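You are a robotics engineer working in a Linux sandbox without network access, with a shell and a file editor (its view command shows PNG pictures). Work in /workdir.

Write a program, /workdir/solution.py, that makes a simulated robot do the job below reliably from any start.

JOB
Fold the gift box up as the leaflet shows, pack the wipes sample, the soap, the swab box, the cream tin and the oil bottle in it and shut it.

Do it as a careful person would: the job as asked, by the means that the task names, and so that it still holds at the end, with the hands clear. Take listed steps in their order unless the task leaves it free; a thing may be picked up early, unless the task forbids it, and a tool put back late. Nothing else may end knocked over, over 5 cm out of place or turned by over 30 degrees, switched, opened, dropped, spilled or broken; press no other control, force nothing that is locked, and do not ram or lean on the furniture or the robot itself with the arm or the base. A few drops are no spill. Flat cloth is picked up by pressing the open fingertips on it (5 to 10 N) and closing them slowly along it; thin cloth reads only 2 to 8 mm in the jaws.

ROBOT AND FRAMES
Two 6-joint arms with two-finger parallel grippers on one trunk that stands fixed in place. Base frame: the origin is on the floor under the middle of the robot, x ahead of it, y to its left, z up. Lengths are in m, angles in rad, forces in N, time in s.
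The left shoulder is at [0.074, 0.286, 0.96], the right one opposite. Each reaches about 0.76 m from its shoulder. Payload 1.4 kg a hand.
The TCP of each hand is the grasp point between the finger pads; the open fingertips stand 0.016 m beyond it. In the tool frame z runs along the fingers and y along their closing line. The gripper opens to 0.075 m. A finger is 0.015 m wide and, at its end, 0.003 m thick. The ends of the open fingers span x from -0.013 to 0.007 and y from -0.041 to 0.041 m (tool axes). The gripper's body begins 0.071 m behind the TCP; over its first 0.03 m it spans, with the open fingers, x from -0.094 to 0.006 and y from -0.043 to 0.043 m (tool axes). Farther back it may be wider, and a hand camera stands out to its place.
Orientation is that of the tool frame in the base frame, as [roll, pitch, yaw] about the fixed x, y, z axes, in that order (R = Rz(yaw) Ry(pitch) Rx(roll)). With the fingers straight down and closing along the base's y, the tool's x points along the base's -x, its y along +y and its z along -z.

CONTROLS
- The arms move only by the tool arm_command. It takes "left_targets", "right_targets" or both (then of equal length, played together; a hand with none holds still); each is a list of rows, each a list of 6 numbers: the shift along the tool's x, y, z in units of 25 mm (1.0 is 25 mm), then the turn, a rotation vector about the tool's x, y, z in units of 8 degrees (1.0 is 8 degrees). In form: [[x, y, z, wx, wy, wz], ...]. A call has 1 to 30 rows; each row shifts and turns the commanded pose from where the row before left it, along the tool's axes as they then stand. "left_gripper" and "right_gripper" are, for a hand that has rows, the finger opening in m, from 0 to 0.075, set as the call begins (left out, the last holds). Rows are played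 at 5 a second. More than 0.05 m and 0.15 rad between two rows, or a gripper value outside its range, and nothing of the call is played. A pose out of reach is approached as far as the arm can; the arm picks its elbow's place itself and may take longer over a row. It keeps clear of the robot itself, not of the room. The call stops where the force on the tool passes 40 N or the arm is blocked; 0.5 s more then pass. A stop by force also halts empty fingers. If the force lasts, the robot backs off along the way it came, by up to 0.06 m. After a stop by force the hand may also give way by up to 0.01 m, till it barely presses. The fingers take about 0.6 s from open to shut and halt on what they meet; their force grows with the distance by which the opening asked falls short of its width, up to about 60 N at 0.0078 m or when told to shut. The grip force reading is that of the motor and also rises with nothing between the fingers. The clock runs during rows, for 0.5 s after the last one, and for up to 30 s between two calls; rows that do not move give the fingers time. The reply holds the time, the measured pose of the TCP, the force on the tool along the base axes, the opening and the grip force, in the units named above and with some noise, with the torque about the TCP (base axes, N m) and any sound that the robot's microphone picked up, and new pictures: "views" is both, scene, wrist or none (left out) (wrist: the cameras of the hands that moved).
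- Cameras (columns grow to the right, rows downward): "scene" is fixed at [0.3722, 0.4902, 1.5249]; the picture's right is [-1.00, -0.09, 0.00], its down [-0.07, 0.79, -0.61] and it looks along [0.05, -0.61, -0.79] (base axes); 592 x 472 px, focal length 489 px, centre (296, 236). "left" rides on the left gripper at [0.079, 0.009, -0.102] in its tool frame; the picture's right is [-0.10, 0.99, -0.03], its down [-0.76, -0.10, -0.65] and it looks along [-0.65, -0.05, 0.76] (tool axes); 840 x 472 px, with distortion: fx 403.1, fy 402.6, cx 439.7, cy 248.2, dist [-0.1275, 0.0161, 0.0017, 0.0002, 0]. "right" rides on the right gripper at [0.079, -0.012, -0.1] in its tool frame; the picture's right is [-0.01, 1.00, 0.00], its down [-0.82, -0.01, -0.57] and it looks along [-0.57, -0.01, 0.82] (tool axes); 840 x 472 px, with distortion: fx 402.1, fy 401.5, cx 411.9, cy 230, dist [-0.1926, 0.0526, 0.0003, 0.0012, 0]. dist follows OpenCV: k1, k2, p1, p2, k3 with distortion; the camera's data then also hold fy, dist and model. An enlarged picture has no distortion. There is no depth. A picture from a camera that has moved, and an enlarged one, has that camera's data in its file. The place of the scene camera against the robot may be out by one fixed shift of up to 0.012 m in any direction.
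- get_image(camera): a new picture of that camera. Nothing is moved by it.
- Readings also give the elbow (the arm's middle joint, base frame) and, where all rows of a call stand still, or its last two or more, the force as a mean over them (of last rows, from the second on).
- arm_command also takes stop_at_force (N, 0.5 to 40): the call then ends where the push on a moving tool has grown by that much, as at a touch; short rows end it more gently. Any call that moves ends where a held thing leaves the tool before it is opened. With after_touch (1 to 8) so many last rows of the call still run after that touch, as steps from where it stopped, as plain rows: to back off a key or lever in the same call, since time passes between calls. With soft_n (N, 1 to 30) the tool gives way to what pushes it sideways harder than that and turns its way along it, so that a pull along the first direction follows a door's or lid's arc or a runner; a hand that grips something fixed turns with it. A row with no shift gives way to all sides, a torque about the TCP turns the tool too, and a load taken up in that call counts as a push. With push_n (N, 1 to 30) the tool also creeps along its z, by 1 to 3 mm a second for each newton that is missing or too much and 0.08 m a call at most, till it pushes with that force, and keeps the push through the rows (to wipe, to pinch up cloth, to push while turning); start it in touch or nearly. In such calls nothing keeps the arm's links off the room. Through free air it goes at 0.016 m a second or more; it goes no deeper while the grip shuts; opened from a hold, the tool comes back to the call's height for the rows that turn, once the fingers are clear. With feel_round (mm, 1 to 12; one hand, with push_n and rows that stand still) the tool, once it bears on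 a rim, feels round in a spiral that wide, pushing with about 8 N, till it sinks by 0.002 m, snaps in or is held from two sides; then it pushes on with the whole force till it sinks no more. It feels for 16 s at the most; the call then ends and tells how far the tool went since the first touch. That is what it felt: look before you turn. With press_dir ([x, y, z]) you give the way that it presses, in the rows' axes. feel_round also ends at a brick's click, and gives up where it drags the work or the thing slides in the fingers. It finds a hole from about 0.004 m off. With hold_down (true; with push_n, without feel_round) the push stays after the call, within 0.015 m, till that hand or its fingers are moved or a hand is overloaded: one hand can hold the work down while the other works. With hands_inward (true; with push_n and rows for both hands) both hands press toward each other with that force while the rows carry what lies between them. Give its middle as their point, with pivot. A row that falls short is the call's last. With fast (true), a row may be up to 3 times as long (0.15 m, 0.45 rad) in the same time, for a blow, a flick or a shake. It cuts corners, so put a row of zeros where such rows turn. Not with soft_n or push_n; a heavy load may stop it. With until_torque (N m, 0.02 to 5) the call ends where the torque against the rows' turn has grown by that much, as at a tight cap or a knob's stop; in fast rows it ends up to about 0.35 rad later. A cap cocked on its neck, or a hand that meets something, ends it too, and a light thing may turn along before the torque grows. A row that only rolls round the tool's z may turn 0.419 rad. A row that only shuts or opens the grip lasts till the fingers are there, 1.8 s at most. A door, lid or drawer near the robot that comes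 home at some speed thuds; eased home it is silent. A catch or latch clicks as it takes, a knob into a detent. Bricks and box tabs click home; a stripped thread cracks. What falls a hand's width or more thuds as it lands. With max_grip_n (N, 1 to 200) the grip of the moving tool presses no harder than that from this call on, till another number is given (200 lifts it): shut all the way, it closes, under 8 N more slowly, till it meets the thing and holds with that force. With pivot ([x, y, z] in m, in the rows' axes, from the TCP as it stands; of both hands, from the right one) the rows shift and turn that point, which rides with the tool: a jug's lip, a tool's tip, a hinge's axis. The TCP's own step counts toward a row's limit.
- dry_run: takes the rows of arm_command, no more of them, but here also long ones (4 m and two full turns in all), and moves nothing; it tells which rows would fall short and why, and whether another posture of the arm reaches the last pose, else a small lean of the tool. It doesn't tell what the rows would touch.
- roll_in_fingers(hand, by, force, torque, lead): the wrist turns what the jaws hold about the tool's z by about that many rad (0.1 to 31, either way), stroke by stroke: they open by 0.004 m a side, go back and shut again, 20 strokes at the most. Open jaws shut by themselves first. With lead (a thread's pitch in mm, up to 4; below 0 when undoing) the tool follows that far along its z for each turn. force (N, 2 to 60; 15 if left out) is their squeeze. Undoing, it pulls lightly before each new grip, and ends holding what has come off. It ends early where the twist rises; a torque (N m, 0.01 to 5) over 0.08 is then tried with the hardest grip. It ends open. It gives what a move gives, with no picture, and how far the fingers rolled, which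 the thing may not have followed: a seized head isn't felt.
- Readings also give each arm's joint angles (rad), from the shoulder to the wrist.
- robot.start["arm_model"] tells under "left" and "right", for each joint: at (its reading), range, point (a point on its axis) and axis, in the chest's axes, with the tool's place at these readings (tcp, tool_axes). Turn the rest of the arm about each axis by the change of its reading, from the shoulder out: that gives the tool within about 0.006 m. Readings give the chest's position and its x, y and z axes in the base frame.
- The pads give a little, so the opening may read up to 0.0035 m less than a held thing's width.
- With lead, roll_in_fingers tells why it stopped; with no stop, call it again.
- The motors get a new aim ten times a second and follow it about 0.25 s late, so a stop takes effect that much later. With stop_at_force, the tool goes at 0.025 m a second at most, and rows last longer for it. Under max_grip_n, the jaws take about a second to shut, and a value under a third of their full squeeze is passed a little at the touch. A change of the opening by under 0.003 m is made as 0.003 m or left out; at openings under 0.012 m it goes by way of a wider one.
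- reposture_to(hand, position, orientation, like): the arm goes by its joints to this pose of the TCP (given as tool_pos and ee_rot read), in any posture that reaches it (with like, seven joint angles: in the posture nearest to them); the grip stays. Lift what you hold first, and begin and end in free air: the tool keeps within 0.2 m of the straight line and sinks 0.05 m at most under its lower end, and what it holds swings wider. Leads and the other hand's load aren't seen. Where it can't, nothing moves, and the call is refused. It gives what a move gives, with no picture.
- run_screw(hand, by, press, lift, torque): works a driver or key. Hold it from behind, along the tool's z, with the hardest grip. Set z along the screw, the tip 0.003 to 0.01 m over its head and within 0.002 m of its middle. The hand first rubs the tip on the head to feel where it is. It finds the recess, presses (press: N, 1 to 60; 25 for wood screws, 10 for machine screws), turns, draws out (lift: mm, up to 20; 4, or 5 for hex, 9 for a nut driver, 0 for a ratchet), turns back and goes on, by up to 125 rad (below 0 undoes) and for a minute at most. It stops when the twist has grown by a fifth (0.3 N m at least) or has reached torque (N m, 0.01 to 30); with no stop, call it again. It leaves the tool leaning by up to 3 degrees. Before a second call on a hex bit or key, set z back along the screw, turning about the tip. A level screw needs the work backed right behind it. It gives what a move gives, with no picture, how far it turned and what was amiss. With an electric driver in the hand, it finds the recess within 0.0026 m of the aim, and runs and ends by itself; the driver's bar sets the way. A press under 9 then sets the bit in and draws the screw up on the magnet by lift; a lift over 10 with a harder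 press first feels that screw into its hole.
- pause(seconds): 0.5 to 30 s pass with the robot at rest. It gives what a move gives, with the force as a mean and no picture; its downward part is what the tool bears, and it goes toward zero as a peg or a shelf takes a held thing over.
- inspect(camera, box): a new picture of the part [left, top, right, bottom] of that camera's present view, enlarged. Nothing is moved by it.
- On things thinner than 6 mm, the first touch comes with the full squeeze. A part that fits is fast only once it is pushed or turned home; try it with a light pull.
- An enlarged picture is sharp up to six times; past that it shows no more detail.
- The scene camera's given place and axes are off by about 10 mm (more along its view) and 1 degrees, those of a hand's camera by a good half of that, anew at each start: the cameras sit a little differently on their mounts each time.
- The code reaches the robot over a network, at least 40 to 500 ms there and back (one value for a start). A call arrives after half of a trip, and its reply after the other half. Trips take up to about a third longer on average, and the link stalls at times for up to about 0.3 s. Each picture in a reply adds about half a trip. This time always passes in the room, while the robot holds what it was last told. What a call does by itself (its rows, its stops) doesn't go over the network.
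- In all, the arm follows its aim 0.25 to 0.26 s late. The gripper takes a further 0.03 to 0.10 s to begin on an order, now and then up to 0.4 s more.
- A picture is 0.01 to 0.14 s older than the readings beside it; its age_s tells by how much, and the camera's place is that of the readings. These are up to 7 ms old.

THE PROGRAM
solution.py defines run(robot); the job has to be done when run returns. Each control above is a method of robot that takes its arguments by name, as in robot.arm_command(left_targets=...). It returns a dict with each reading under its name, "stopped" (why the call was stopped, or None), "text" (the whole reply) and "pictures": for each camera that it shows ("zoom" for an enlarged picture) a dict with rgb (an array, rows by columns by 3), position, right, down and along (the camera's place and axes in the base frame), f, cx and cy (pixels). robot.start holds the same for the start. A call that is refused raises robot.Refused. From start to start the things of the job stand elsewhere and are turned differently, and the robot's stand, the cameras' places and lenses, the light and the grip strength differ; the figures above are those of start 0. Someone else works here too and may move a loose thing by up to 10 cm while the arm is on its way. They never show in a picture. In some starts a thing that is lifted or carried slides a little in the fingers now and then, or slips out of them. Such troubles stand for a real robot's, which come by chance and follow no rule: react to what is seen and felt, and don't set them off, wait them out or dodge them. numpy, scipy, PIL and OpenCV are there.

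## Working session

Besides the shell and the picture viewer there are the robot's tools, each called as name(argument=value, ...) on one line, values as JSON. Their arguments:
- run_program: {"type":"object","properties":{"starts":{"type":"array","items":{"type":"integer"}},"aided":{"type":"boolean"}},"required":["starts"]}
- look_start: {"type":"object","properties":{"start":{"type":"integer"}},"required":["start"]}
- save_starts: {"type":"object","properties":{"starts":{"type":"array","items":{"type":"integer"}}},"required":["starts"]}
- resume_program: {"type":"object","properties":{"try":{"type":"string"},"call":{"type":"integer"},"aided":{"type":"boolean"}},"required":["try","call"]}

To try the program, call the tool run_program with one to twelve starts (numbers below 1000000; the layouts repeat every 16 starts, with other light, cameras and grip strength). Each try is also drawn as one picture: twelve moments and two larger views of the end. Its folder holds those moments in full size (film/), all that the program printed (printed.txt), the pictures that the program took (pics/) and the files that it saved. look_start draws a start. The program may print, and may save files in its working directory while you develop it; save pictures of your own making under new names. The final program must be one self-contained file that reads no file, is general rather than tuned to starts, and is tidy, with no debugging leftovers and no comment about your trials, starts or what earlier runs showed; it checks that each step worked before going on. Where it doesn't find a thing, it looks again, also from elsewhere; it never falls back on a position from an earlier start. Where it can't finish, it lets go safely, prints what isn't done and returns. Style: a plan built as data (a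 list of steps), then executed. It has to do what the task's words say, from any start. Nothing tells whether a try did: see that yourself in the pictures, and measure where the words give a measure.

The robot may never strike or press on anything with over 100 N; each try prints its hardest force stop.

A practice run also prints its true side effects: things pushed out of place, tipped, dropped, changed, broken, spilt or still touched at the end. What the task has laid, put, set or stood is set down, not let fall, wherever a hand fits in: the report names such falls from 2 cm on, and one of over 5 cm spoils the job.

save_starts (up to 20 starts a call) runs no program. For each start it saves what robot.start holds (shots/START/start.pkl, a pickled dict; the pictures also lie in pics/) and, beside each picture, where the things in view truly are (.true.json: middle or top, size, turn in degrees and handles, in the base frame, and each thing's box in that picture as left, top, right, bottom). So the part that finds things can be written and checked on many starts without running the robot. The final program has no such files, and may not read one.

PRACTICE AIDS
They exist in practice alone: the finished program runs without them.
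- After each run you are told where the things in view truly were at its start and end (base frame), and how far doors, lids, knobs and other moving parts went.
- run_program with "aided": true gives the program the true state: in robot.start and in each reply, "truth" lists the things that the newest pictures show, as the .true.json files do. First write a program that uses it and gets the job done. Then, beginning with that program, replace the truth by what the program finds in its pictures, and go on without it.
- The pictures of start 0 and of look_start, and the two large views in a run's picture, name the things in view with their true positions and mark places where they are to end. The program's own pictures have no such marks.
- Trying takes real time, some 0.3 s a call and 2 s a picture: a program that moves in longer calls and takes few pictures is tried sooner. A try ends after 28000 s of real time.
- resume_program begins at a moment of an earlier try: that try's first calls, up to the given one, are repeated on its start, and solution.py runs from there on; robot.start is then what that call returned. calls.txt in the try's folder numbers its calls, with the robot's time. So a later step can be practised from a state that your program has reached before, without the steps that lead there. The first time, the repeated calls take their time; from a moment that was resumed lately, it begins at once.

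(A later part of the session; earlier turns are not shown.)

```bash
cd /workdir && cat src/g_job.py src/i_steps.py dev/harness.py dev/full.py dev/data.py dev/blankeval.py; cat dev/build
```

```text
# ---------------------------------------------------------------- the worker

PARKED = {'left': np.array([60., 5, 5, 80, 0, 0]), 'right': np.array([-60., 5, 5, 80, 0, 0])}
LADEN_HAND = np.r_[hand_points(75), [[0, -38, 0], [0, 0, 0], [0, 38, 0]]]


class Worker:
    """Knows where things are, and moves the arms among them."""

    def __init__(self, robot):
        self.driver = Driver(robot)
        self.arms = {hand: Arm(hand) for hand in HANDS}
        self.chance = np.random.default_rng(0)
        self.table = 740.
        self.place = None
        self.angles = dict(FLAT)
        self.expected = {}
        self.gifts = {}
        self.fixed = empty_map()
        self.support = empty_map()

    @property
    def box(self):
        return self.on_table(self.place)

    def on_table(self, places):
        return at(places[..., 0], places[..., 1], self.table) @ rz(places[..., 2])

    def gift_points(self, name):
        return carry(self.on_table(self.gifts[name]), GIFTS[name].points)

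    def in_box(self, name):
        return name in self.gifts and (np.abs(carry(inv(self.box), self.gift_points(name))[:, :2]) < [118, 66]).all()

    def loose_gifts(self):
        return [name for name in self.gifts if not self.in_box(name)]

    def move_box(self, place):
        """Notes a new place for the box and what is in it."""
        for name in list(filter(self.in_box, self.gifts)):
            self.gifts[name] = place_of(self.on_table(place) @ inv(self.box) @ self.on_table(self.gifts[name]))
        self.place = place

    def gift_heights(self, names):
        heights = empty_map()
        for name in names:
            stamp(heights, self.gift_points(name)[:len(GIFTS[name].outline)], GIFTS[name].size[2])
        return heights

    def relief(self, but=None):
        heights = np.maximum(self.fixed, self.gift_heights(self.gifts.keys() - {but}))
        if self.place is not None:
            points = carry(self.box, np.r_[box_points(self.angles), box_points({**self.angles, **self.expected})])
            raised = empty_map()
            np.maximum.at(raised, cells_of(points), points[:, 2] - self.table - 2 * HALF_BOARD)
            heights = np.maximum(heights, cv2.morphologyEx(raised, cv2.MORPH_CLOSE, np.ones((5, 5))))
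        return Relief(self.table, heights)

    def room_for(self, hand, joints, other_joints, relief):
        """The least gap between the arm and the room, the trunk or the other arm."""
        arm, balls = self.arms[hand], arm_balls(hand, joints)
        hull = carry(arm.mount() @ hand_pose(hand, joints + arm.errors[:6]), LADEN_HAND)
        return np.min([relief.gap(hull).min(-1) - 8, hull[..., 2].min(-1) - self.table,
                       relief.gap(balls[..., OF_FOREARM, :]).min(-1) - 45, trunk_room(balls) - 5,
                       arms_apart(balls, arm_balls(OTHER[hand], other_joints)) - 15], 0)

    def route(self, hand, goal):
        """Joint angles along a free way to the goal."""
        start, other, relief = self.driver.joints(hand), self.driver.joints(OTHER[hand]), self.relief()
        ends, shares = np.array([start, goal]), np.linspace(0, 1, 13)[1:, None]
        end_room, end_tips = self.room_for(hand, ends, other, relief), hand_pose(hand, ends)[:, :3, 3]
        via, found = ends.mean(0), []
        for count, spread in ((1, 0), (60, 12), (200, 30), (100, 8)):
            vias = via + self.chance.normal(0, spread, (count, 1, 6))
            vias = vias[(joint_room(vias[:, 0]) > 2) | (count == 1)]
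            ways = np.concatenate([start + (vias - start) * shares, vias + (goal - vias) * shares], 1)
            from_ends = norm(hand_pose(hand, ways)[..., None, :3, 3] - end_tips)
            wanted = np.minimum((end_room - 3 + from_ends / 4).min(-1), 30)
            lack = np.maximum(wanted - self.room_for(hand, ways, other, relief), 0).sum(1)
            found += zip(20 * lack + norm(np.diff(ways, axis=1)).sum(1), lack, vias[:, 0], ways)
            _, least, via, way = min(found, key=lambda entry: entry[0])
            if least == 0:
                break
        return way

    def rows_along(self, hand, way):
        """Rows that follow the joint angles in strides as long as allowed."""
        way = np.r_[[self.driver.joints(hand)], way]
        fine = np.array([np.interp(np.linspace(0, 1, 241), np.linspace(0, 1, len(way)), joint) for joint in way.T]).T
        poses = hand_pose(hand, fine)
        steps = to_vector(inv(poses[:-1]) @ poses[1:])
        effort = np.r_[0, np.maximum(norm(steps[:, :3]) / 36, norm(steps[:, 3:]) / 7).cumsum()]
        marks = np.linspace(0, effort[-1], int(effort[-1]) + 2)[1:-1]
        return self.driver.rows_through(hand, [*poses[np.searchsorted(effort, marks)], poses[-1]], 46, 8.5)

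    def travel(self, hand, goal, opening=75, settle=0):
        rows = self.rows_along(hand, self.route(hand, goal))
        self.driver.play({hand: rows + rows[-1:] * settle}, **grip_of(hand, opening))
        self.driver.anchor(hand)

    def park(self, *hands):
        for hand in hands or HANDS:
            if np.abs(self.driver.joints(hand) - PARKED[hand]).max() > 1:
                self.travel(hand, PARKED[hand])

    def rows_of(self, move, frame):
        keys = [key.placed(frame) for key in move.keys]
        poses = [self.arms[move.hand].command(key.pose, key.force, key.moment) for key in keys]
        return self.driver.rows_through(move.hand, poses, move.stride, move.swing)

    def do(self, move, frame):
        if move.unless and move.unless(self):
            return
        if move.arrive:
            self.travel(move.hand, self.arms[move.hand].joints(frame @ move.keys[0].pose), move.opening)
        else:
            paths = {part.hand: self.rows_of(part, frame) for part in (move, move.together) if part}
            self.driver.play(paths, move.loosely, **grip_of(move.hand, move.opening, move.squeeze))
        if move.wait:
            self.driver.wait(move.wait)
        if move.holds and not move.holds[0] < self.driver.opening(move.hand) < move.holds[1]:
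            raise Mishap('the fingers do not hold what they should')

    def make_way(self, moves, frame):
        """Takes the other arm out of the way of the hand that moves first."""
        hand = moves[0].hand
        poses = frame @ np.array([key.pose for move in moves if move.hand == hand for key in move.keys])
        other = arm_balls(OTHER[hand], self.driver.joints(OTHER[hand]))
        if arms_apart(arm_balls(hand, self.arms[hand].joints(poses)), other).min() < 60 or (
                other[0, 2] < self.table + 190 and all(move.hand == hand for move in moves)):
            self.park(OTHER[hand])

    def perform(self, moves, frame):
        self.make_way(moves, frame)
        for move in moves:
            self.do(move, frame)

    def let_go(self):
        """Takes the load off each hand that is low, opens it a little and draws it out along its fingers."""
        for hand in HANDS:
            pose = self.driver.read(hand)
            if pose[2, 3] < self.table + 120:
                pose = at(z=14 * (self.driver.opening(hand) < .8)) @ pose
                with suppress(Mishap):
                    self.driver.play({hand: self.driver.rows_through(hand, [pose], 10)})
                joints = np.clip(joints_for(hand, at(z=[0, 0, 10, 30]) @ pose @ at(z=[0, 0, 35, 60])), *(JOINT_RANGE * .99))
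                with suppress(Mishap):
                    self.driver.play({hand: self.driver.rows_through(hand, hand_pose(hand, joints), 15)},
                                     **grip_of(hand, self.driver.opening(hand) + 16))
# ---------------------------------------------------------------- the plan

@dataclass
class Fold:
    """A step that folds. It `leaves` panels at about these angles, and has worked once they have those it `needs`."""
    part: str
    what: str
    ways: callable
    leaves: dict
    needs: dict

    def done(self, job):
        return all(max(map(job.angles.get, np.atleast_1d(names))) >= angle for names, angle in self.needs.items())

    def do(self, job):
        job.work_on_box(job.prepare(self.ways), self.leaves)


@dataclass
class Pack:
    part: str
    what: str = 'pack it'

    def done(self, job):
        return job.in_box(self.part)

    def do(self, job):
        job.pack(self.part)


TILTS, WIDE_TILTS, VEERS = (0, -15, 15), (0, -15, 15, -30, 30), (0, -30, 30)


def ways(knack, *choices, **terms):
    """Gives, for the panels' angles, the ways to do a knack with each mix of the choices."""
    return lambda angles: Ways(variants(partial(knack, angles), *choices), **terms)


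def floor_holds(y, heading, lean):
    stances = variants(leaning, (heading - 40, heading, heading + 40), [lean], ALL_SPINS)
    return variants(hold_down, HANDS, [(0, y, 2 * HALF_BOARD)], stances)


def side_steps(side):
    wall, ears = side + ' side', (side + ' front ear', side + ' back ear')

    def levers(angles):
        return ways(lever_side, [max(ears, key=angles.get)], HANDS, SPINS, (0, -12, 12, -24, 24), moved=wall)(angles)

    return [
        Fold(wall, 'bend an ear up', ways(nip_ear, ears, HANDS, SPINS, moved=wall, rests=ears), dict.fromkeys(ears, 10), {ears: 10}),
        Fold(wall, 'lever it up by that ear', levers, {wall: 30}, {wall: 18}),
        Fold(wall, 'stand it up', ways(partial(clamp_over, goal=112, moment=220, press=3, wait=8),
                                       [wall], HANDS, SPINS, (15, 35), WIDE_TILTS, moved=wall), {wall: 62}, {wall: 52})]


def crease_step(wall):
    return Fold(wall + "'s crease", 'press it home', ways(partial(clamp_over, goal=133, moment=220, press=3, wait=22),
                                                          [wall], HANDS, SPINS, (0, 15, 35), WIDE_TILTS, moved=wall), {wall: 80}, {wall: 73})


def ear_step(ear):
    return Fold(ear, 'turn it in', ways(twist_ear, [ear], HANDS, SPINS, moved=ear), {ear: 93}, {ear: 82})


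def front_steps():
    wall, top, inner, ears = 'front wall', 'wall top', 'inner wall', ('left front ear', 'right front ear')
    holds = floor_holds(24, 90, 38)
    locked = dict.fromkeys((wall, top, inner, 'left side', 'right side', *ears), 89)
    return [
        Fold(wall, 'start its fold', ways(tip_box, ears, HANDS, SPINS, [48], rests=(wall, top, inner), lifts='floor'), {wall: 24}, {wall: 14}),
        Fold(wall, 'push it up', ways(partial(push_up, goal=86, reach=78, moment=250, wait=8),
                                      [wall], HANDS, ALL_SPINS, VEERS, holds=holds, moved=wall, lifts=wall), {wall: 44}, {wall: 34}),
        Fold(wall, 'bend its top over', ways(partial(clamp_over, goal=132, moment=370, press=13, wait=5, depth=3, squeeze=36),
                                             [top], HANDS, SPINS, [30], TILTS, moved=wall, lifts=wall), {wall: 38, top: 55}, {top: 40}),
        Fold(wall, 'tuck the inner wall in', ways(tuck_front, HANDS, SPINS, (90, 270), TILTS, holds=holds, moved=wall, lifts=wall),
             locked, {wall: 82, top: 70, inner: 75})]


def wing_steps(wing):
    return [
        Fold(wing, 'start its fold', ways(partial(clamp_over, goal=108, moment=220, press=1, wait=3),
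                                          [wing], HANDS, SPINS, [40], WIDE_TILTS, moved='back wall'), {wing: 58}, {wing: 40}),
        Fold(wing, 'crease it', ways(partial(sweep_over, goal=165, wait=18),
                                     [wing], HANDS, SPINS, TILTS, moved='back wall', rests=('lid',)), {wing: 98}, {wing: 88})]


def closings(angles):
    holds = variants(partial(tuck_flap, angles), HANDS, WIDE_TILTS)
    return ways(shut_lid, HANDS, SPINS, TILTS, holds=holds, moved='back wall', lifts='floor', turns='whhwhhbbb')(angles)


def order_of_sides(job):
    """The handier side comes first, unless the other one points away from the robot: a flat blank cannot be turned."""
    left, right = (job.drag_needed(side_steps(side)[0].ways(FLAT)) for side in HANDS)
    return HANDS if left + 700 * cos(job.place[2]) ** 3 < right else HANDS[::-1]


def make_plan(far, near):
    """The steps in the leaflet's order. Those for one part follow each other, and each makes the earlier ones needless."""
    back, back_ears = 'back wall', ('left back ear', 'right back ear')
    return [
        *side_steps(far), *side_steps(near),
        *(crease_step(side + ' side') for side in (near, far)),
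        *(ear_step(f'{side} {end} ear') for side in (far, near) for end in ('back', 'front')),
        *front_steps(),
        Fold(back, 'start its fold', ways(tip_box, back_ears, HANDS, SPINS, [45], rests=('lid',), lifts='floor'), {back: 18}, {back: 12}),
        Fold('flap', 'fold it in', ways(partial(clamp_over, goal=128, moment=340, press=3.5, wait=5),
                                        ['flap'], HANDS, SPINS, [35], TILTS, moved=back), {'flap': 63}, {'flap': 52}),
        *wing_steps(near + ' wing'), *wing_steps(far + ' wing'),
        Fold(back, 'push it up', ways(partial(push_up, goal=98, reach=135, moment=330, wait=15),
                                      [back], HANDS, ALL_SPINS, VEERS, holds=floor_holds(-10, -90, 30), moved=back, lifts=back), {back: 47}, {back: 36}),
        *map(Pack, GIFTS),
        Fold('lid', 'shut it with the wings and the flap inside', closings, {back: 88, 'lid': 93, 'flap': 86}, {back: 82, 'lid': 84})]


def pending(job, steps):
    """The step of one part that is next, or None once the last has worked."""
    return next(iter(steps[max((i + 1 for i, step in enumerate(steps) if step.done(job)), default=0):]), None)


def execute(job, plan):
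    """Works through the plan, looking after each step whether it has worked; gives the parts that are left undone."""
    parts = [(part, list(steps)) for part, steps in groupby(plan, lambda step: step.part)]
    for i, (part, steps) in enumerate(parts):
        for _ in range(4 + 2 * len(steps)):
            step = pending(job, steps)
            if step:
                print(f'{part}: {step.what}')
                job.attempt(step)
        if pending(job, steps):
            return [part for part, _ in parts[i:]]
    return []
import sys,pickle,glob,time,os
sys.path.insert(0,'/workdir/dev')
import sol
from sol import *
np.set_printoptions(precision=1,suppress=True,linewidth=170)
TRUE={n:'gift box '+{'flap':'lid flap','left wing':'left lid wing','right wing':'right lid wing'}.get(n,n) for n in FLAT}
SH={n:''.join(w[0] for w in n.split()) if ' ' in n else n for n in FLAT}
def P(*a):
    with open('out.txt','a') as f: print(*a,file=f)
def load(run):
    out=[]
    with open(glob.glob(f"/workdir/runs/{run if '_' in run else run+'*'}/log.pkl")[0],'rb') as f:
        while True:
            try: out.append(pickle.load(f))
            except EOFError: return out
def tr(d):
    s=' '.join(f"{SH[k]}={d[v]['now']:.0f}" for k,v in TRUE.items() if v in d and abs(d[v]['now'])>1.5); b=d.get('gift box')
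    return (f"box {np.round(np.array(b['centre'])*1000).astype(int)} {b['yaw']:.0f} "+(f"tilt {b['tilt']} " if b['tilt'] else '') if b else '')+s
class Tap:
    def __init__(s,robot,n=0):
        s.r=robot; s.start=robot.start; s.Refused=robot.Refused; s.n=n; s.truth={}; s.note('start',{},robot.start)
    def note(s,name,kw,r):
        if 'heard' in r: P('  heard',r['heard'])
        for t in r.get('truth') or []: s.truth[t['name']]=dict(t,_n=s.n)
        with open('log.pkl','ab') as f: pickle.dump(dict(n=s.n,name=name,kw=kw,r=dict(r,pictures={k:dict(p,rgb=cv2.imencode('.jpg',np.uint8(p['rgb']))[1]) for k,p in (r.get('pictures') or {}).items()})),f)
    def __getattr__(s,name):
        if name.startswith('__'): raise AttributeError(name)
        def f(**kw):
            r=getattr(s.r,name)(**kw); s.n+=1; s.note(name,kw,r); return r
        return f
def save(w,tag='',quiet=False):
    t=w.driver.robot; w.driver.robot=None; w.driver.reply=dict(w.driver.reply)
    pickle.dump((w.__dict__,t.truth),open(f'ck{t.n}.pkl','wb')); w.driver.robot=t
    if not quiet: P('ck',t.n,tag,'t',w.driver.reply['clock'])
def ck(run,n=None,cls=None):
    f=sorted(glob.glob(f"/workdir/runs/{run if '_' in run else run+'*'}/ck{n or '*'}.pkl"),key=os.path.getmtime)[0]
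    w=object.__new__(cls or Worker); w.__dict__,w.truth0=pickle.load(open(f,'rb')); return w
def restore(robot,run,n,cls=None):
    w=ck(run,n,cls); w.driver.robot=Tap(robot,n); w.driver.robot.truth={**w.truth0,**({} if hasattr(type(robot),'mock') else w.driver.robot.truth)}; return w

def true_place(T):
    b=T['gift box']; c=np.array(b['centre'])*1000; yaw=b['yaw']
    v=[]
    for k in ('front wall','back wall','left side','right side'):
        t=T.get(TRUE[k])
        if t and t.get('_n')==b.get('_n'):
            d=np.array(t['pivot'])*1000-c; h=PANELS[k].hinge; v.append((wrap(atan2(d[1],d[0])-atan2(h[1],h[0])-yaw),norm(np.array(h))**2))
    if v: yaw+=np.clip(sum(a*b for a,b in v)/(sum(b for a,b in v)+80**2),-.5,.5)
    return at(c[0],c[1],0)@rz(yaw)

def _get(v): return dict(v.__dict__,rgb=cv2.imencode('.png',v.rgb,[cv2.IMWRITE_PNG_COMPRESSION,1])[1])
def _set(v,d): v.__dict__.update(d); v.other_arm=np.r_[[v.other_arm[2]]*6,v.other_arm] if d.get('other_arm') is not None and len(v.other_arm)==19 else d.get('other_arm'); v.rgb=v.rgb if v.rgb.ndim==3 else cv2.imdecode(v.rgb,1)
View.__getstate__,View.__setstate__=_get,_set
def short(A,B={}): return ' '.join(f'{SH[k]}={v:.0f}' for k,v in A.items() if abs(v-B.get(k,0))>2.5)
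def I(v): return str(np.round(v).astype(int).tolist()).replace(' ','')
class Dev(Planner):
    """aided: the box comes from the truth. lines: S step, T trouble, rest indented"""
    aided=True; shots=(); i=0
    def true_state(s):
        T=s.driver.robot.truth
        if not hasattr(s,'fix'): s.fix=at(*s.place[:2])@rz(s.place[2])@inv(true_place(T))
        return place_of(s.fix@true_place(T)),{k:T[v]['now'] if v in T else 0 for k,v in TRUE.items()}
    def zoom(s,pts=None):
        v=s.scene0; u=v.project(carry(s.box,box_points(s.angles) if pts is None else pts)); lo,hi=u.min(0)-14,u.max(0)+14
        with suppress(s.driver.robot.Refused): s.driver.robot.inspect(camera='scene',box=[int(max(0,lo[0])),int(max(0,lo[1])),int(min(v.rgb.shape[1],hi[0])),int(min(v.rgb.shape[0],hi[1]))])
    def survey(s):
        s.scene0=View(s.driver.robot.start['pictures']['scene']); super().survey()
        P('S survey',I(s.place),round(s.table,1),len(s.sightings),len(s.gifts))
        if s.driver.robot.truth: s.true_state()
        save(s); s.views=s.sightings=[]
    def look(s): s.n0=s.driver.robot.n; super().look()
    def track(s,views):
        T=s.driver.robot.truth; rec=dict(n=s.driver.robot.n,views=views,table=s.table,place=s.place,angles=dict(s.angles),expected=dict(s.expected),gifts=dict(s.gifts)); ok=True
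        if not s.aided: ok=super().track(views); rec['found']=s.place,dict(s.angles)
        if T:
            for k in range(3):
                miss=[n for n in FLAT if T.get(TRUE[n],{}).get('_n',-1)<rec['n']-2]
                if miss: s.zoom(box_points(s.angles,[miss[-k%len(miss)]]))
            p,A=rec['true']=s.true_state(); rec['stale']=miss; rec['tilt']=T['gift box']['tilt']
            if s.aided: s.move_box(p); s.angles=A; s.expected={}
            else: P('  err',np.round(s.place-p,1),short({k:s.angles[k]-A[k] for k in A}),'' if ok else 'UNSURE')
        with open('looks.pkl','ab') as f: pickle.dump(rec,f)
        return ok
    def confirm_box(s,hand):
        if not s.aided: return super().confirm_box(hand)
        v=s.picture(hand); p,A=s.true_state()
        with open('hovers.pkl','ab') as f: pickle.dump(dict(n=s.driver.robot.n,views=[v],table=s.table,place=s.place,angles=dict(s.angles),expected={},true=(p,A)),f)
        if norm(p[:2]-s.place[:2])>6: raise Mishap('the box has been moved')
    def confirm(s,name,hand):
        try: super().confirm(name,hand)
        finally:
            t=s.driver.robot.truth.get(name)
            if t: P('  gift',name,I(s.gifts.get(name,[0])),'true',I(place_of(s.fix@at(*np.array(t['centre'][:2])*1000)@rz(t['yaw']))),t['tilt'],t['foot_top_z'])
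    def say(s,hand,tag='',key=None):
        d=s.driver; r=d.reply; H=inv(s.box)@s.arms[hand].true_pose(d.read(hand)); F=-s.box[:3,:3].T@r.get(hand+'_mean force',r[hand+'_ft_force'])
        e=f"d{I(H[:3,3]-key.pose[:3,3])} {norm(to_vector(inv(H)@key.pose)[3:]):.0f}deg"; T=d.robot.truth; ch=[]
        if T:
            now={k:T[v]['now'] for k,v in TRUE.items() if v in T}; last=getattr(s,'_last',{}); b=T['gift box']; now['box']=(*np.round(np.array(b['centre'])*1000).astype(int).tolist(),int(b['yaw']),b['tilt'])
            ch=[k for k in now if k not in last or np.abs(np.subtract(now[k],last[k])).max()>1.1]; s._last={**last,**{k:now[k] for k in ch}}
        P(' ',d.robot.n,tag,hand[0],e,'F'+I(F),f"o{d.opening(hand):.1f} g{r[hand+'_grip_force']:.0f}",*[f"{SH[k]}={now[k]:.0f}" if k!='box' else I(now[k]) for k in ch if last])
    def do(s,m,frame):
        s.i+=1
        if m.unless and m.unless(s): return
        try: super().do(m,frame)
        finally:
            for p in (m,m.together):
                if p and not m.arrive: s.say(p.hand,s.i,p.keys[-1].placed(inv(s.box)@frame))
        if s.i in s.shots: s.zoom()
    def make_way(s,moves,frame):
        s.i=-1; k=moves[1 if len(moves)>1 and moves[1].hand==moves[0].hand else 0].keys[-1]
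        P('  way',moves[0].hand,I(k.pose[:3,3]),'z',I(k.pose[:3,2]*10),'y',I(k.pose[:3,1]*10),'q',I(s.arms[moves[0].hand].joints(frame@k.pose))); super().make_way(moves,frame)
    def slide_for(s,*a):
        t=time.time(); m,way=super().slide_for(*a); P('M slide',m[0].hand,I(s.place),'->',I(place_of(way[-1])),f'{time.time()-t:.0f}s'); return m,way
    def put_aside(s,name,k,**kw):
        a=s.gifts[name]; super().put_aside(name,k,**kw); P('M aside',name,I(a),I(s.gifts[name]))
    def attempt(s,step):
        A=dict(s.angles); n=s.driver.robot.n; super().attempt(step); save(s,quiet=True)
        P(f"S {n}-{s.driver.robot.n} {SH.get(step.part,step.part)} {step.what.split()[0]} {I(s.place)} {short(s.angles,A)}{'' if step.done(s) else ' FAILED'}")
def _print(*a):
    if a[0].startswith('  '): P('T',*a)
sol.print=_print
def resume(robot,run,n,cls=Dev):
    w=restore(robot,run,n,cls); w._last={}; w.views=w.sightings=[]; return w
def plan_of(w):
    if not hasattr(w,'sides'): w.sides=order_of_sides(w)
    return make_plan(*w.sides)
def go(w,first=0,last=None):
    t=time.time(); left=execute(w,plan_of(w)[first:last]); w.park(); P('S end',left[:1],'clock',w.driver.reply['clock'],'real',round(time.time()-t),'cpu',round(time.process_time()),'MB',__import__('resource').getrusage(0).ru_maxrss//1000)
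SP=(0,180)
import sys; sys.path.insert(0,'/workdir/dev')
from harness import *
def run(robot):
    w=Dev(Tap(robot)); w.survey(); go(w)
import sys; sys.path.insert(0,'/workdir/dev')
from harness import *
def frames(run,cls=Dev):
    """yields (n, worker set to the truth, view, name of previous call) for each wrist picture"""
    w=ck(run,cls=cls); T={}; w.driver.robot=type('R',(),dict(truth=T)); w.views=w.sightings=[]; last=None
    for e in load(run):
        r=e['r']
        for t in r.get('truth') or []: T[t['name']]=dict(t,_n=e['n'])
        if 'left_tool_pos' in r: last=r
        if e['name']=='get_image' and e['kw']['camera'] in HANDS:
            h=e['kw']['camera']; p=r['pictures'][h]
            def view(h=h,p=p,last=last): return w.corrected(View(dict(p,rgb=cv2.imdecode(p['rgb'],1)),h,read_pose(last,h),last[h+'_opening']*1000,arm_balls(OTHER[h],joints_for(OTHER[h],read_pose(last,OTHER[h])))))
            w.place,w.angles=w.true_state(); w.T=T
            w.gifts={k:place_of(w.fix@at(*np.array(T[k]['centre'][:2])*1000)@rz(T[k]['yaw'])) for k in GIFTS if k in T}
            yield e['n'],w,view
import sys; sys.path.insert(0,'/workdir/dev')
from harness import *
for f in sorted(glob.glob('/workdir/shots/*/start.pkl'),key=lambda f:int(f.split('/')[3])):
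    s=pickle.load(open(f,'rb')); import json
    T=json.load(open(glob.glob(os.path.dirname(f)+'/pics/*scene*.true.json')[0])); T=T if isinstance(T,list) else T['things']
    b=[t for t in T if t['name']=='gift box']
    p,m=find_blank(View(s['pictures']['scene']),740.)
    print(f.split('/')[3],round(float(m),2),I(np.r_[p[:2]-np.array(b[0]['centre'][:2])*1000,wrap(p[2]-b[0]['yaw'])]) if b else '?',end='; ')
#!/bin/bash
cd /workdir; python - <<'P'
import glob
open('dev/sol.py','w').write('\n\n'.join(open(f).read() for f in sorted(glob.glob('src/*.py'))))
P
```

```bash
cd /workdir && cat src/h_plan.py
```

```text
# ---------------------------------------------------------------- finding a way

@dataclass
class Ways:
    """The ways to do a knack: moves from `work` and, if there are any, one of the `holds` by the other hand.

    The knack moves the panel `moved` with all that hangs on it. The panels in `rests` need the table under them;
    the others that hang on `lifts` need room above.
    """
    work: list
    holds: list = ()
    moved: str = None
    rests: tuple = ()
    lifts: str = None
    turns: str = 'whh'

    def woven(self, work, hold):
        """The moves of both hands in one list; the first `turns` go to the work, the hold or both."""
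        work, hold = iter(work), iter(hold)
        first = [replace(next(work), together=next(hold)) if who == 'b' else next(work if who == 'w' else hold) for who in self.turns]
        return [*first, *work, *hold]


def variants(knack, *choices):
    """The knack with each mix of the choices; the last choice changes most slowly."""
    return [knack(*choice[::-1]) for choice in product(*choices[::-1])]


def sampled(moves):
    """Keys that stand for the moves, and the hand's hull at each."""
    keys, hulls, opening = [], [], 75
    for move in filter(lambda move: not move.unless, moves):
        opening = np.mean(move.holds) if move.holds else opening if move.opening is None else move.opening
        for key in move.keys:
            hull = carry(key.pose, hand_points(opening))
            if not keys or key is move.keys[-1] and np.any(key.force) or norm(hull - hulls[-1]).max() > (
                    12 if key is move.keys[-1] else 50):
                keys.append(key)
                hulls.append(hull)
    return keys, np.array(hulls)


def hull_of(moves):
    return sampled(moves)[1].reshape(-1, 3)


HAND_BLOCKS = np.array([[[0, -44, 150], [43, 50, 63]], [[0, 55, 124], [18, 46, 17]], [[0, -32, 74], [30, 38, 13]]])


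def clears_box(moves, points):
    """Whether the body of the hand stays off the table and off these points of the box."""
    keys, hulls = sampled(moves)
    local = carry(inv(np.array([key.pose for key in keys])), points)
    touched = (np.abs(local[:, :, None] - HAND_BLOCKS[:, 0]) < HAND_BLOCKS[:, 1] + 5).all(-1).any()
    return not touched and hulls[:, hand_points(0)[:, 2] > 60, 2].min() > 8


def clears_walls(moves):
    """Whether the fingers stay within the walls of the box."""
    points = hull_of(moves)
    return (np.abs(points[points[:, 2] < 54, :2] - [0, 3]) < [116, 61]).all()


def cheapest_ways(usable, turning, toll):
    """Costs of sliding the box from the first place of a grid to each, and the node before each on the way.

    `usable` tells for each grip at which places it works, and `turning` whether it can turn the box;
    the nodes of an added last layer are the box let go.
    """
    nodes = np.arange(usable.size + toll.size).reshape(-1, *toll.shape)
    gripped, free = nodes[:-1][usable], np.broadcast_to(nodes[-1], usable.shape)[usable]
    links = [(free, gripped, np.where(turning, 300., 500.)[gripped // toll.size]), (gripped, free, np.ones(len(free)))]
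    for step in product((-1, 0, 1), repeat=3):
        both = usable & np.roll(usable, step, (1, 2, 3)) & (turning | (step[2] == 0))[:, None, None, None]
        links.append((np.roll(nodes[:-1], step, (1, 2, 3))[both], nodes[:-1][both],
                      np.broadcast_to(toll, both.shape)[both] + 20 * norm(step)))
    starts, ends, costs = (np.concatenate(column) for column in zip(*links))
    graph = csr_matrix((costs, (starts, ends)), (nodes.size, nodes.size))
    totals, before = dijkstra(graph, indices=usable.size, return_predecessors=True)
    return totals[usable.size:], before


class Planner(Watcher):
    """Picks the way to do a knack, and first shifts the box or the gifts where there is no room for any."""

    def __init__(self, robot):
        super().__init__(robot)
        self.pinned, self.least_leeway = set(), 0

    def fixed_relief(self):
        return Relief(self.table, np.maximum(self.fixed, self.gift_heights(self.pinned & self.gifts.keys())))

    def margins(self, moves, frames, relief):
        """For the moves made in each of the frames: the leeway, roughly in degrees, and the arm's balls."""
        hand, (keys, hulls) = moves[0].hand, sampled(moves)
        joints = self.arms[hand].joints(frames[:, None] @ np.array([key.pose for key in keys]))
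        pressed = np.reshape([key.pose[:3, 3] for key in keys if key.force[2] < -5], (-1, 3))
        footing = self.support[cells_of(carry(frames, pressed))].min(1, initial=999)
        margin, balls = np.minimum(joint_room(joints).min(1), footing / 3) - 3, np.zeros(joints.shape[:2] + (len(BALL_RADII), 3))
        live = margin > 0
        if live.any():
            turns = np.swapaxes(frames[live, :3, :3], 1, 2)
            aims = strained(hand, joints[live], [key.force for key in keys] @ turns, [key.moment for key in keys] @ turns)
            balls[live] = arm_balls(hand, joints[live])
            margin[live] = np.min([
                margin[live], joint_room(aims).min(1), trunk_room(balls[live]).min(1) / 2 - 5,
                trunk_room(arm_balls(hand, aims)).min(1) / 2 - 5,
                relief.gap(carry(frames[live], hulls.reshape(-1, 3))).min(1) / 2 - 2,
                relief.gap(balls[live][:, :, OF_FOREARM]).min((1, 2)) / 2 - 25], 0)
        return margin, balls

    def best_ways(self, ways, frames, relief):
        """For each frame, the greatest leeway, and the first moves that have it or have enough."""
        still = box_points(self.angles, [name for name in PANELS if not hangs_on(name, ways.moved)])
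        holds = [(hold, *self.margins(hold, frames, relief)) for hold in ways.holds if clears_box(hold, still)]
        found = [(np.full(len(frames), -1.), None)]
        for moves in filter(lambda moves: clears_box(moves, still), ways.work):
            margin, balls = self.margins(moves, frames, relief)
            if not ways.holds:
                found.append((margin, moves))
            for hold, its_margin, its_balls in holds:
                both = np.minimum(margin, its_margin)
                live = both > 0
                if hold[0].hand != moves[0].hand and live.any():
                    for key in range(its_balls.shape[1]):
                        both[live] = np.minimum(both[live], arms_apart(balls[live], its_balls[live, key:key + 1]).min(1))
                        live = both > 0
                    found.append((both, ways.woven(moves, hold)))
        margins = np.array([margin for margin, _ in found])
        feet = [(0, 0), PANELS[ways.moved or 'floor'].hinge, *(corner * .7 for name in ways.rests for corner in PANELS[name].outline)]
        footing = self.support[cells_of(carry(frames, np.pad(feet, ((0, 0), (0, 1)))))].min(1)
        lifted = [name for name in PANELS if hangs_on(name, ways.lifts) and not any(hangs_on(name, rest) for rest in ways.rests)]
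        headroom = carry(frames, box_points(self.angles, lifted))[..., 0].min(1) - 190 if lifted else footing
        return np.min([margins.max(0), footing / 2, headroom / 2], 0), [found[i][1] for i in np.minimum(margins, 7).argmax(0)]

    def drag_needed(self, ways):
        """How far the flat blank would have to be dragged for one of the ways."""
        spots = grid_round(self.place, 240, 30).reshape(-1, 2)
        leeway, _ = self.best_ways(ways, self.on_table(np.c_[spots, np.full(len(spots), self.place[2])]), self.fixed_relief())
        return norm(spots - self.place[:2])[leeway > 2].min(initial=600)

    def grips(self):
        """Knacks that take hold of the box and slide it along a way."""
        walls = [name for name in ('left side', 'right side') if self.angles[name] > 52]
        if self.angles['inner wall'] > 75:
            walls.append('front wall')
        grips = [partial(slide_box, self.angles, *choice) for choice in product(walls, HANDS, SPINS, (0, -20, 20))]
        spots = () if len(walls) > 2 else (-30, 50, 150) if self.angles['front wall'] < 10 else (50, 150)
        return grips + [partial(drag_blank, *choice) for choice in product(HANDS, spots, ALL_SPINS)]

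    def slide_for(self, leeway, relief):
        """Moves that slide the box to or toward a place where there is leeway, and its poses on the way."""
        steps = [np.fft.fftfreq(count, 1 / count) * step for count, step in ((27, 20), (41, 20), (36, 10))]
        places = self.place + np.stack(np.meshgrid(*steps, indexing='ij'), -1)
        free = (np.abs(places[..., :2] - [370, 140]) < [170, 310]).all(-1) | (norm(places - self.place) < 30)
        frames, points = self.on_table(places), box_points(self.angles)
        few, to_gifts = points[::4], distance_to(self.gift_heights(self.loose_gifts()) > 0)

        def room_at(some):
            placed, footing = carry(some, few), self.support[cells_of(carry(some, [points.mean(0), [0, 0, 0]]))]
            return np.min([relief.gap(placed).min(1) - 15, np.where(placed[..., 2] > 792, placed[..., 0] - 195, 99).min(1), footing.min(1) - 50], 0)

        room, toll = in_batches(room_at, frames[free]), np.zeros(free.shape)
        toll[free] = 120 * in_batches(lambda some: to_gifts[cells_of(carry(some, few))].min(1) < 15, frames[free]) - 5 * np.minimum(room, 0)
        free[free] = room >= min(0, room[0] - 3)
        grips = [grip for grip in self.grips() if clears_box(grip([at()]), points)]
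        usable = np.zeros((len(grips), *free.shape), bool)
        for i, grip in enumerate(grips):
            usable[i][free] = in_batches(lambda some: self.margins(grip([at()]), some, relief)[0], frames[free]) > 2
        costs, before = cheapest_ways(usable, np.array([grip.func is slide_box for grip in grips]), toll)
        frames, order = frames.reshape(-1, 4, 4), np.argsort(costs)[1:np.isfinite(costs).sum()]
        node, best = None, np.inf
        for first in range(0, len(order), 250):
            some = order[first:first + 250]
            if costs[some[0]] > best:
                break
            margin = leeway(frames[some])
            rating = np.where(margin > 1.5, costs[some] + 50 * np.maximum(7 - margin, 0), np.inf)
            if rating.min() < best:
                node, best = usable.size + some[rating.argmin()], rating.min()
        if node is None:
            raise NoRoom('there is no room for it')
        path = [node]
        while before[path[0]] != usable.size:
            path.insert(0, before[path[0]])
        leg = np.array(path[:np.argmax(np.array(path) >= usable.size)])
        way = frames[leg % free.size]
        return grips[leg[0] // free.size](list(inv(self.box) @ way)), way

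    def grasps(self, name, relief=None):
        """The hand, spin, tilt and step of each way to take a gift, the best first."""
        gift, relief, frame = GIFTS[name], relief or self.relief(but=name), self.on_table(self.gifts[name])
        grasps = product(HANDS, range(0, 360, 30 if gift.round else 180), range(-44, 45, 11), [0] if gift.round else (0, -15, 15))
        rated = [(self.margins(take(gift, *grasp), frame[None], relief)[0][0], grasp) for grasp in grasps]
        return [grasp for margin, grasp in sorted(rated, key=lambda way: np.abs(way[1][2:]).sum() / 4 - min(way[0], 8)) if margin > 0]

    def gifts_near(self, points):
        return [name for name in self.loose_gifts()
                if name not in self.pinned and GIFTS[name].gap(carry(inv(self.on_table(self.gifts[name])), points)).min() < 9]

    def carry_gift(self, name, grasp, moves, frame, place):
        """Takes a gift after a last look at it, and sets it down at its new place by these moves."""
        gift, hand, former = GIFTS[name], grasp[0], self.gifts[name]
        self.perform(take(gift, *grasp)[:1], self.on_table(former))
        self.confirm(name, hand)
        source, turned = self.gifts[name], wrap(2 * (self.gifts[name][2] - former[2])) / 2 * (not gift.round)
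        if norm(source[:2] - former[:2]) > 15 or abs(turned) > 20:
            raise Mishap(f'the {name} has been moved')
        source[2] = former[2] + turned
        try:
            self.perform(take(gift, *grasp)[1:], self.on_table(source))
            self.perform(moves, frame)
        except Mishap:
            if abs(self.driver.opening(hand) - gift.size[1] + 3) < 7:
                self.perform(put(gift, *grasp), self.on_table(source))
            raise
        self.gifts[name] = place

    def put_aside(self, name, keep_off, outward=1):
        """Moves a gift away from these points; one that cannot be moved counts as fixed for the rest of the step."""
        gift, relief = GIFTS[name], self.relief(but=name)
        places = self.chance.uniform([200, -600, -180], [620, 600, 180], (12000, 3))
        places = places[((self.support > 45) & (distance_to(marked(keep_off)) > 60) & (distance_to(self.fixed > 0) > 50))[cells_of(places)]]
        frames = self.on_table(places)
        clear = relief.gap(carry(frames, np.r_[along_edges(gift.outline, 20, 1)[0], [[0, 0, 0]]])).min(1)
        merit = outward * norm(places[:, :2] - [370, 120]) - .5 * norm(places[:, :2] - self.gifts[name][:2]) + 4 * np.minimum(clear, 30)
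        for grasp in self.grasps(name):
            good = (self.margins(put(gift, *grasp[:3]), frames, relief)[0] > 5) & (clear > 12)
            if good.any():
                place = places[good][merit[good].argmax()]
                return self.carry_gift(name, grasp, put(gift, *grasp[:3]), self.on_table(place), place)
        self.pinned.add(name)

    def make_room(self, moves, way):
        """Puts aside the gifts that these moves or the box on its way would meet, and tells whether there were any."""
        swept = np.r_[carry(self.box, hull_of(moves)), carry(way, box_points(self.angles)).reshape(-1, 3)]
        near = self.gifts_near(swept)
        for name in sorted(near, key=lambda name: -len(self.grasps(name))):
            self.put_aside(name, swept[swept[:, 2] < self.table + 60])
        return bool(near)

    def shift_box(self, leeway, relief):
        moves, way = self.slide_for(leeway, relief)
        pinned = len(self.pinned)
        self.make_room(moves, way)
        if len(self.pinned) == pinned:
            self.work_on_box(moves)
            self.move_box(place_of(way[-1]))

    def prepare(self, make_ways):
        """The moves of a way that works, once all has been shifted for it."""
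        for _ in range(15):
            ways, relief = make_ways(self.angles), self.fixed_relief()
            (margin,), (moves,) = self.best_ways(ways, self.box[None], relief)
            if margin <= self.least_leeway:
                self.shift_box(lambda frames: self.best_ways(ways, frames, relief)[0] - self.least_leeway, relief)
            elif not self.make_room(moves, self.box):
                return moves
            self.look()
        raise Mishap('the box does not come to a good place')

    def uncover(self, name):
        """The ways to take a gift, once the box or the other gifts no longer keep the hands from it."""
        for _ in range(4):
            grasps, relief = self.grasps(name), self.fixed_relief()
            if grasps:
                return grasps
            for grasp in self.grasps(name, relief)[:1]:
                hull = carry(self.on_table(self.gifts[name]), hull_of(take(GIFTS[name], *grasp)))
                near = set(self.gifts_near(hull)) - {name}
                for other in near:
                    self.put_aside(other, hull)
                if not near:
                    gaps = distance_to(marked(hull))
                    self.shift_box(lambda frames: gaps[cells_of(carry(frames, box_points(self.angles)))].min(1) / 2 - 12, relief)
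                    self.look()
        raise Mishap(f'the {name} cannot be got at')

    def work_on_box(self, moves, leaves=()):
        """Makes the moves, unless a look on arrival shows that the box has been moved."""
        self.make_way(moves, self.box)
        self.do(moves[0], self.box)
        self.confirm_box(moves[0].hand)
        try:
            for move in moves[1:]:
                self.do(move, self.box)
        finally:
            self.expected = dict(leaves)

    def pack(self, name):
        x, y, yaw = GIFTS[name].slot
        slot = at(x, y, 2 * HALF_BOARD) @ rz(yaw)
        pairs = []

        def ways(_):
            firsts = {(grasp[0], grasp[2]): grasp for grasp in reversed(self.uncover(name))}
            pairs[:] = [(grasp, put(GIFTS[name], hand, spin, tilt, frame=slot)) for (hand, tilt), grasp in firsts.items() for spin in SPINS]
            return Ways([moves for _, moves in pairs if clears_walls(moves)])

        if name not in self.gifts:
            self.search(name)
        if self.in_box(name):
            return
        try:
            moves = self.prepare(ways)
        except NoRoom:
            self.put_aside(name, carry(self.box, box_points(self.angles)), outward=-1)
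            moves = self.prepare(ways)
        self.carry_gift(name, next(grasp for grasp, its in pairs if its is moves), moves, self.box, place_of(self.box @ slot))

    def attempt(self, step):
        self.pinned, self.driver.clicks = set(), 0
        try:
            step.do(self)
            self.least_leeway = 0
        except Mishap as mishap:
            print(f'  trouble: {mishap}')
            self.least_leeway = 4 * isinstance(mishap, OutOfReach)
            self.let_go()
        self.look()
```

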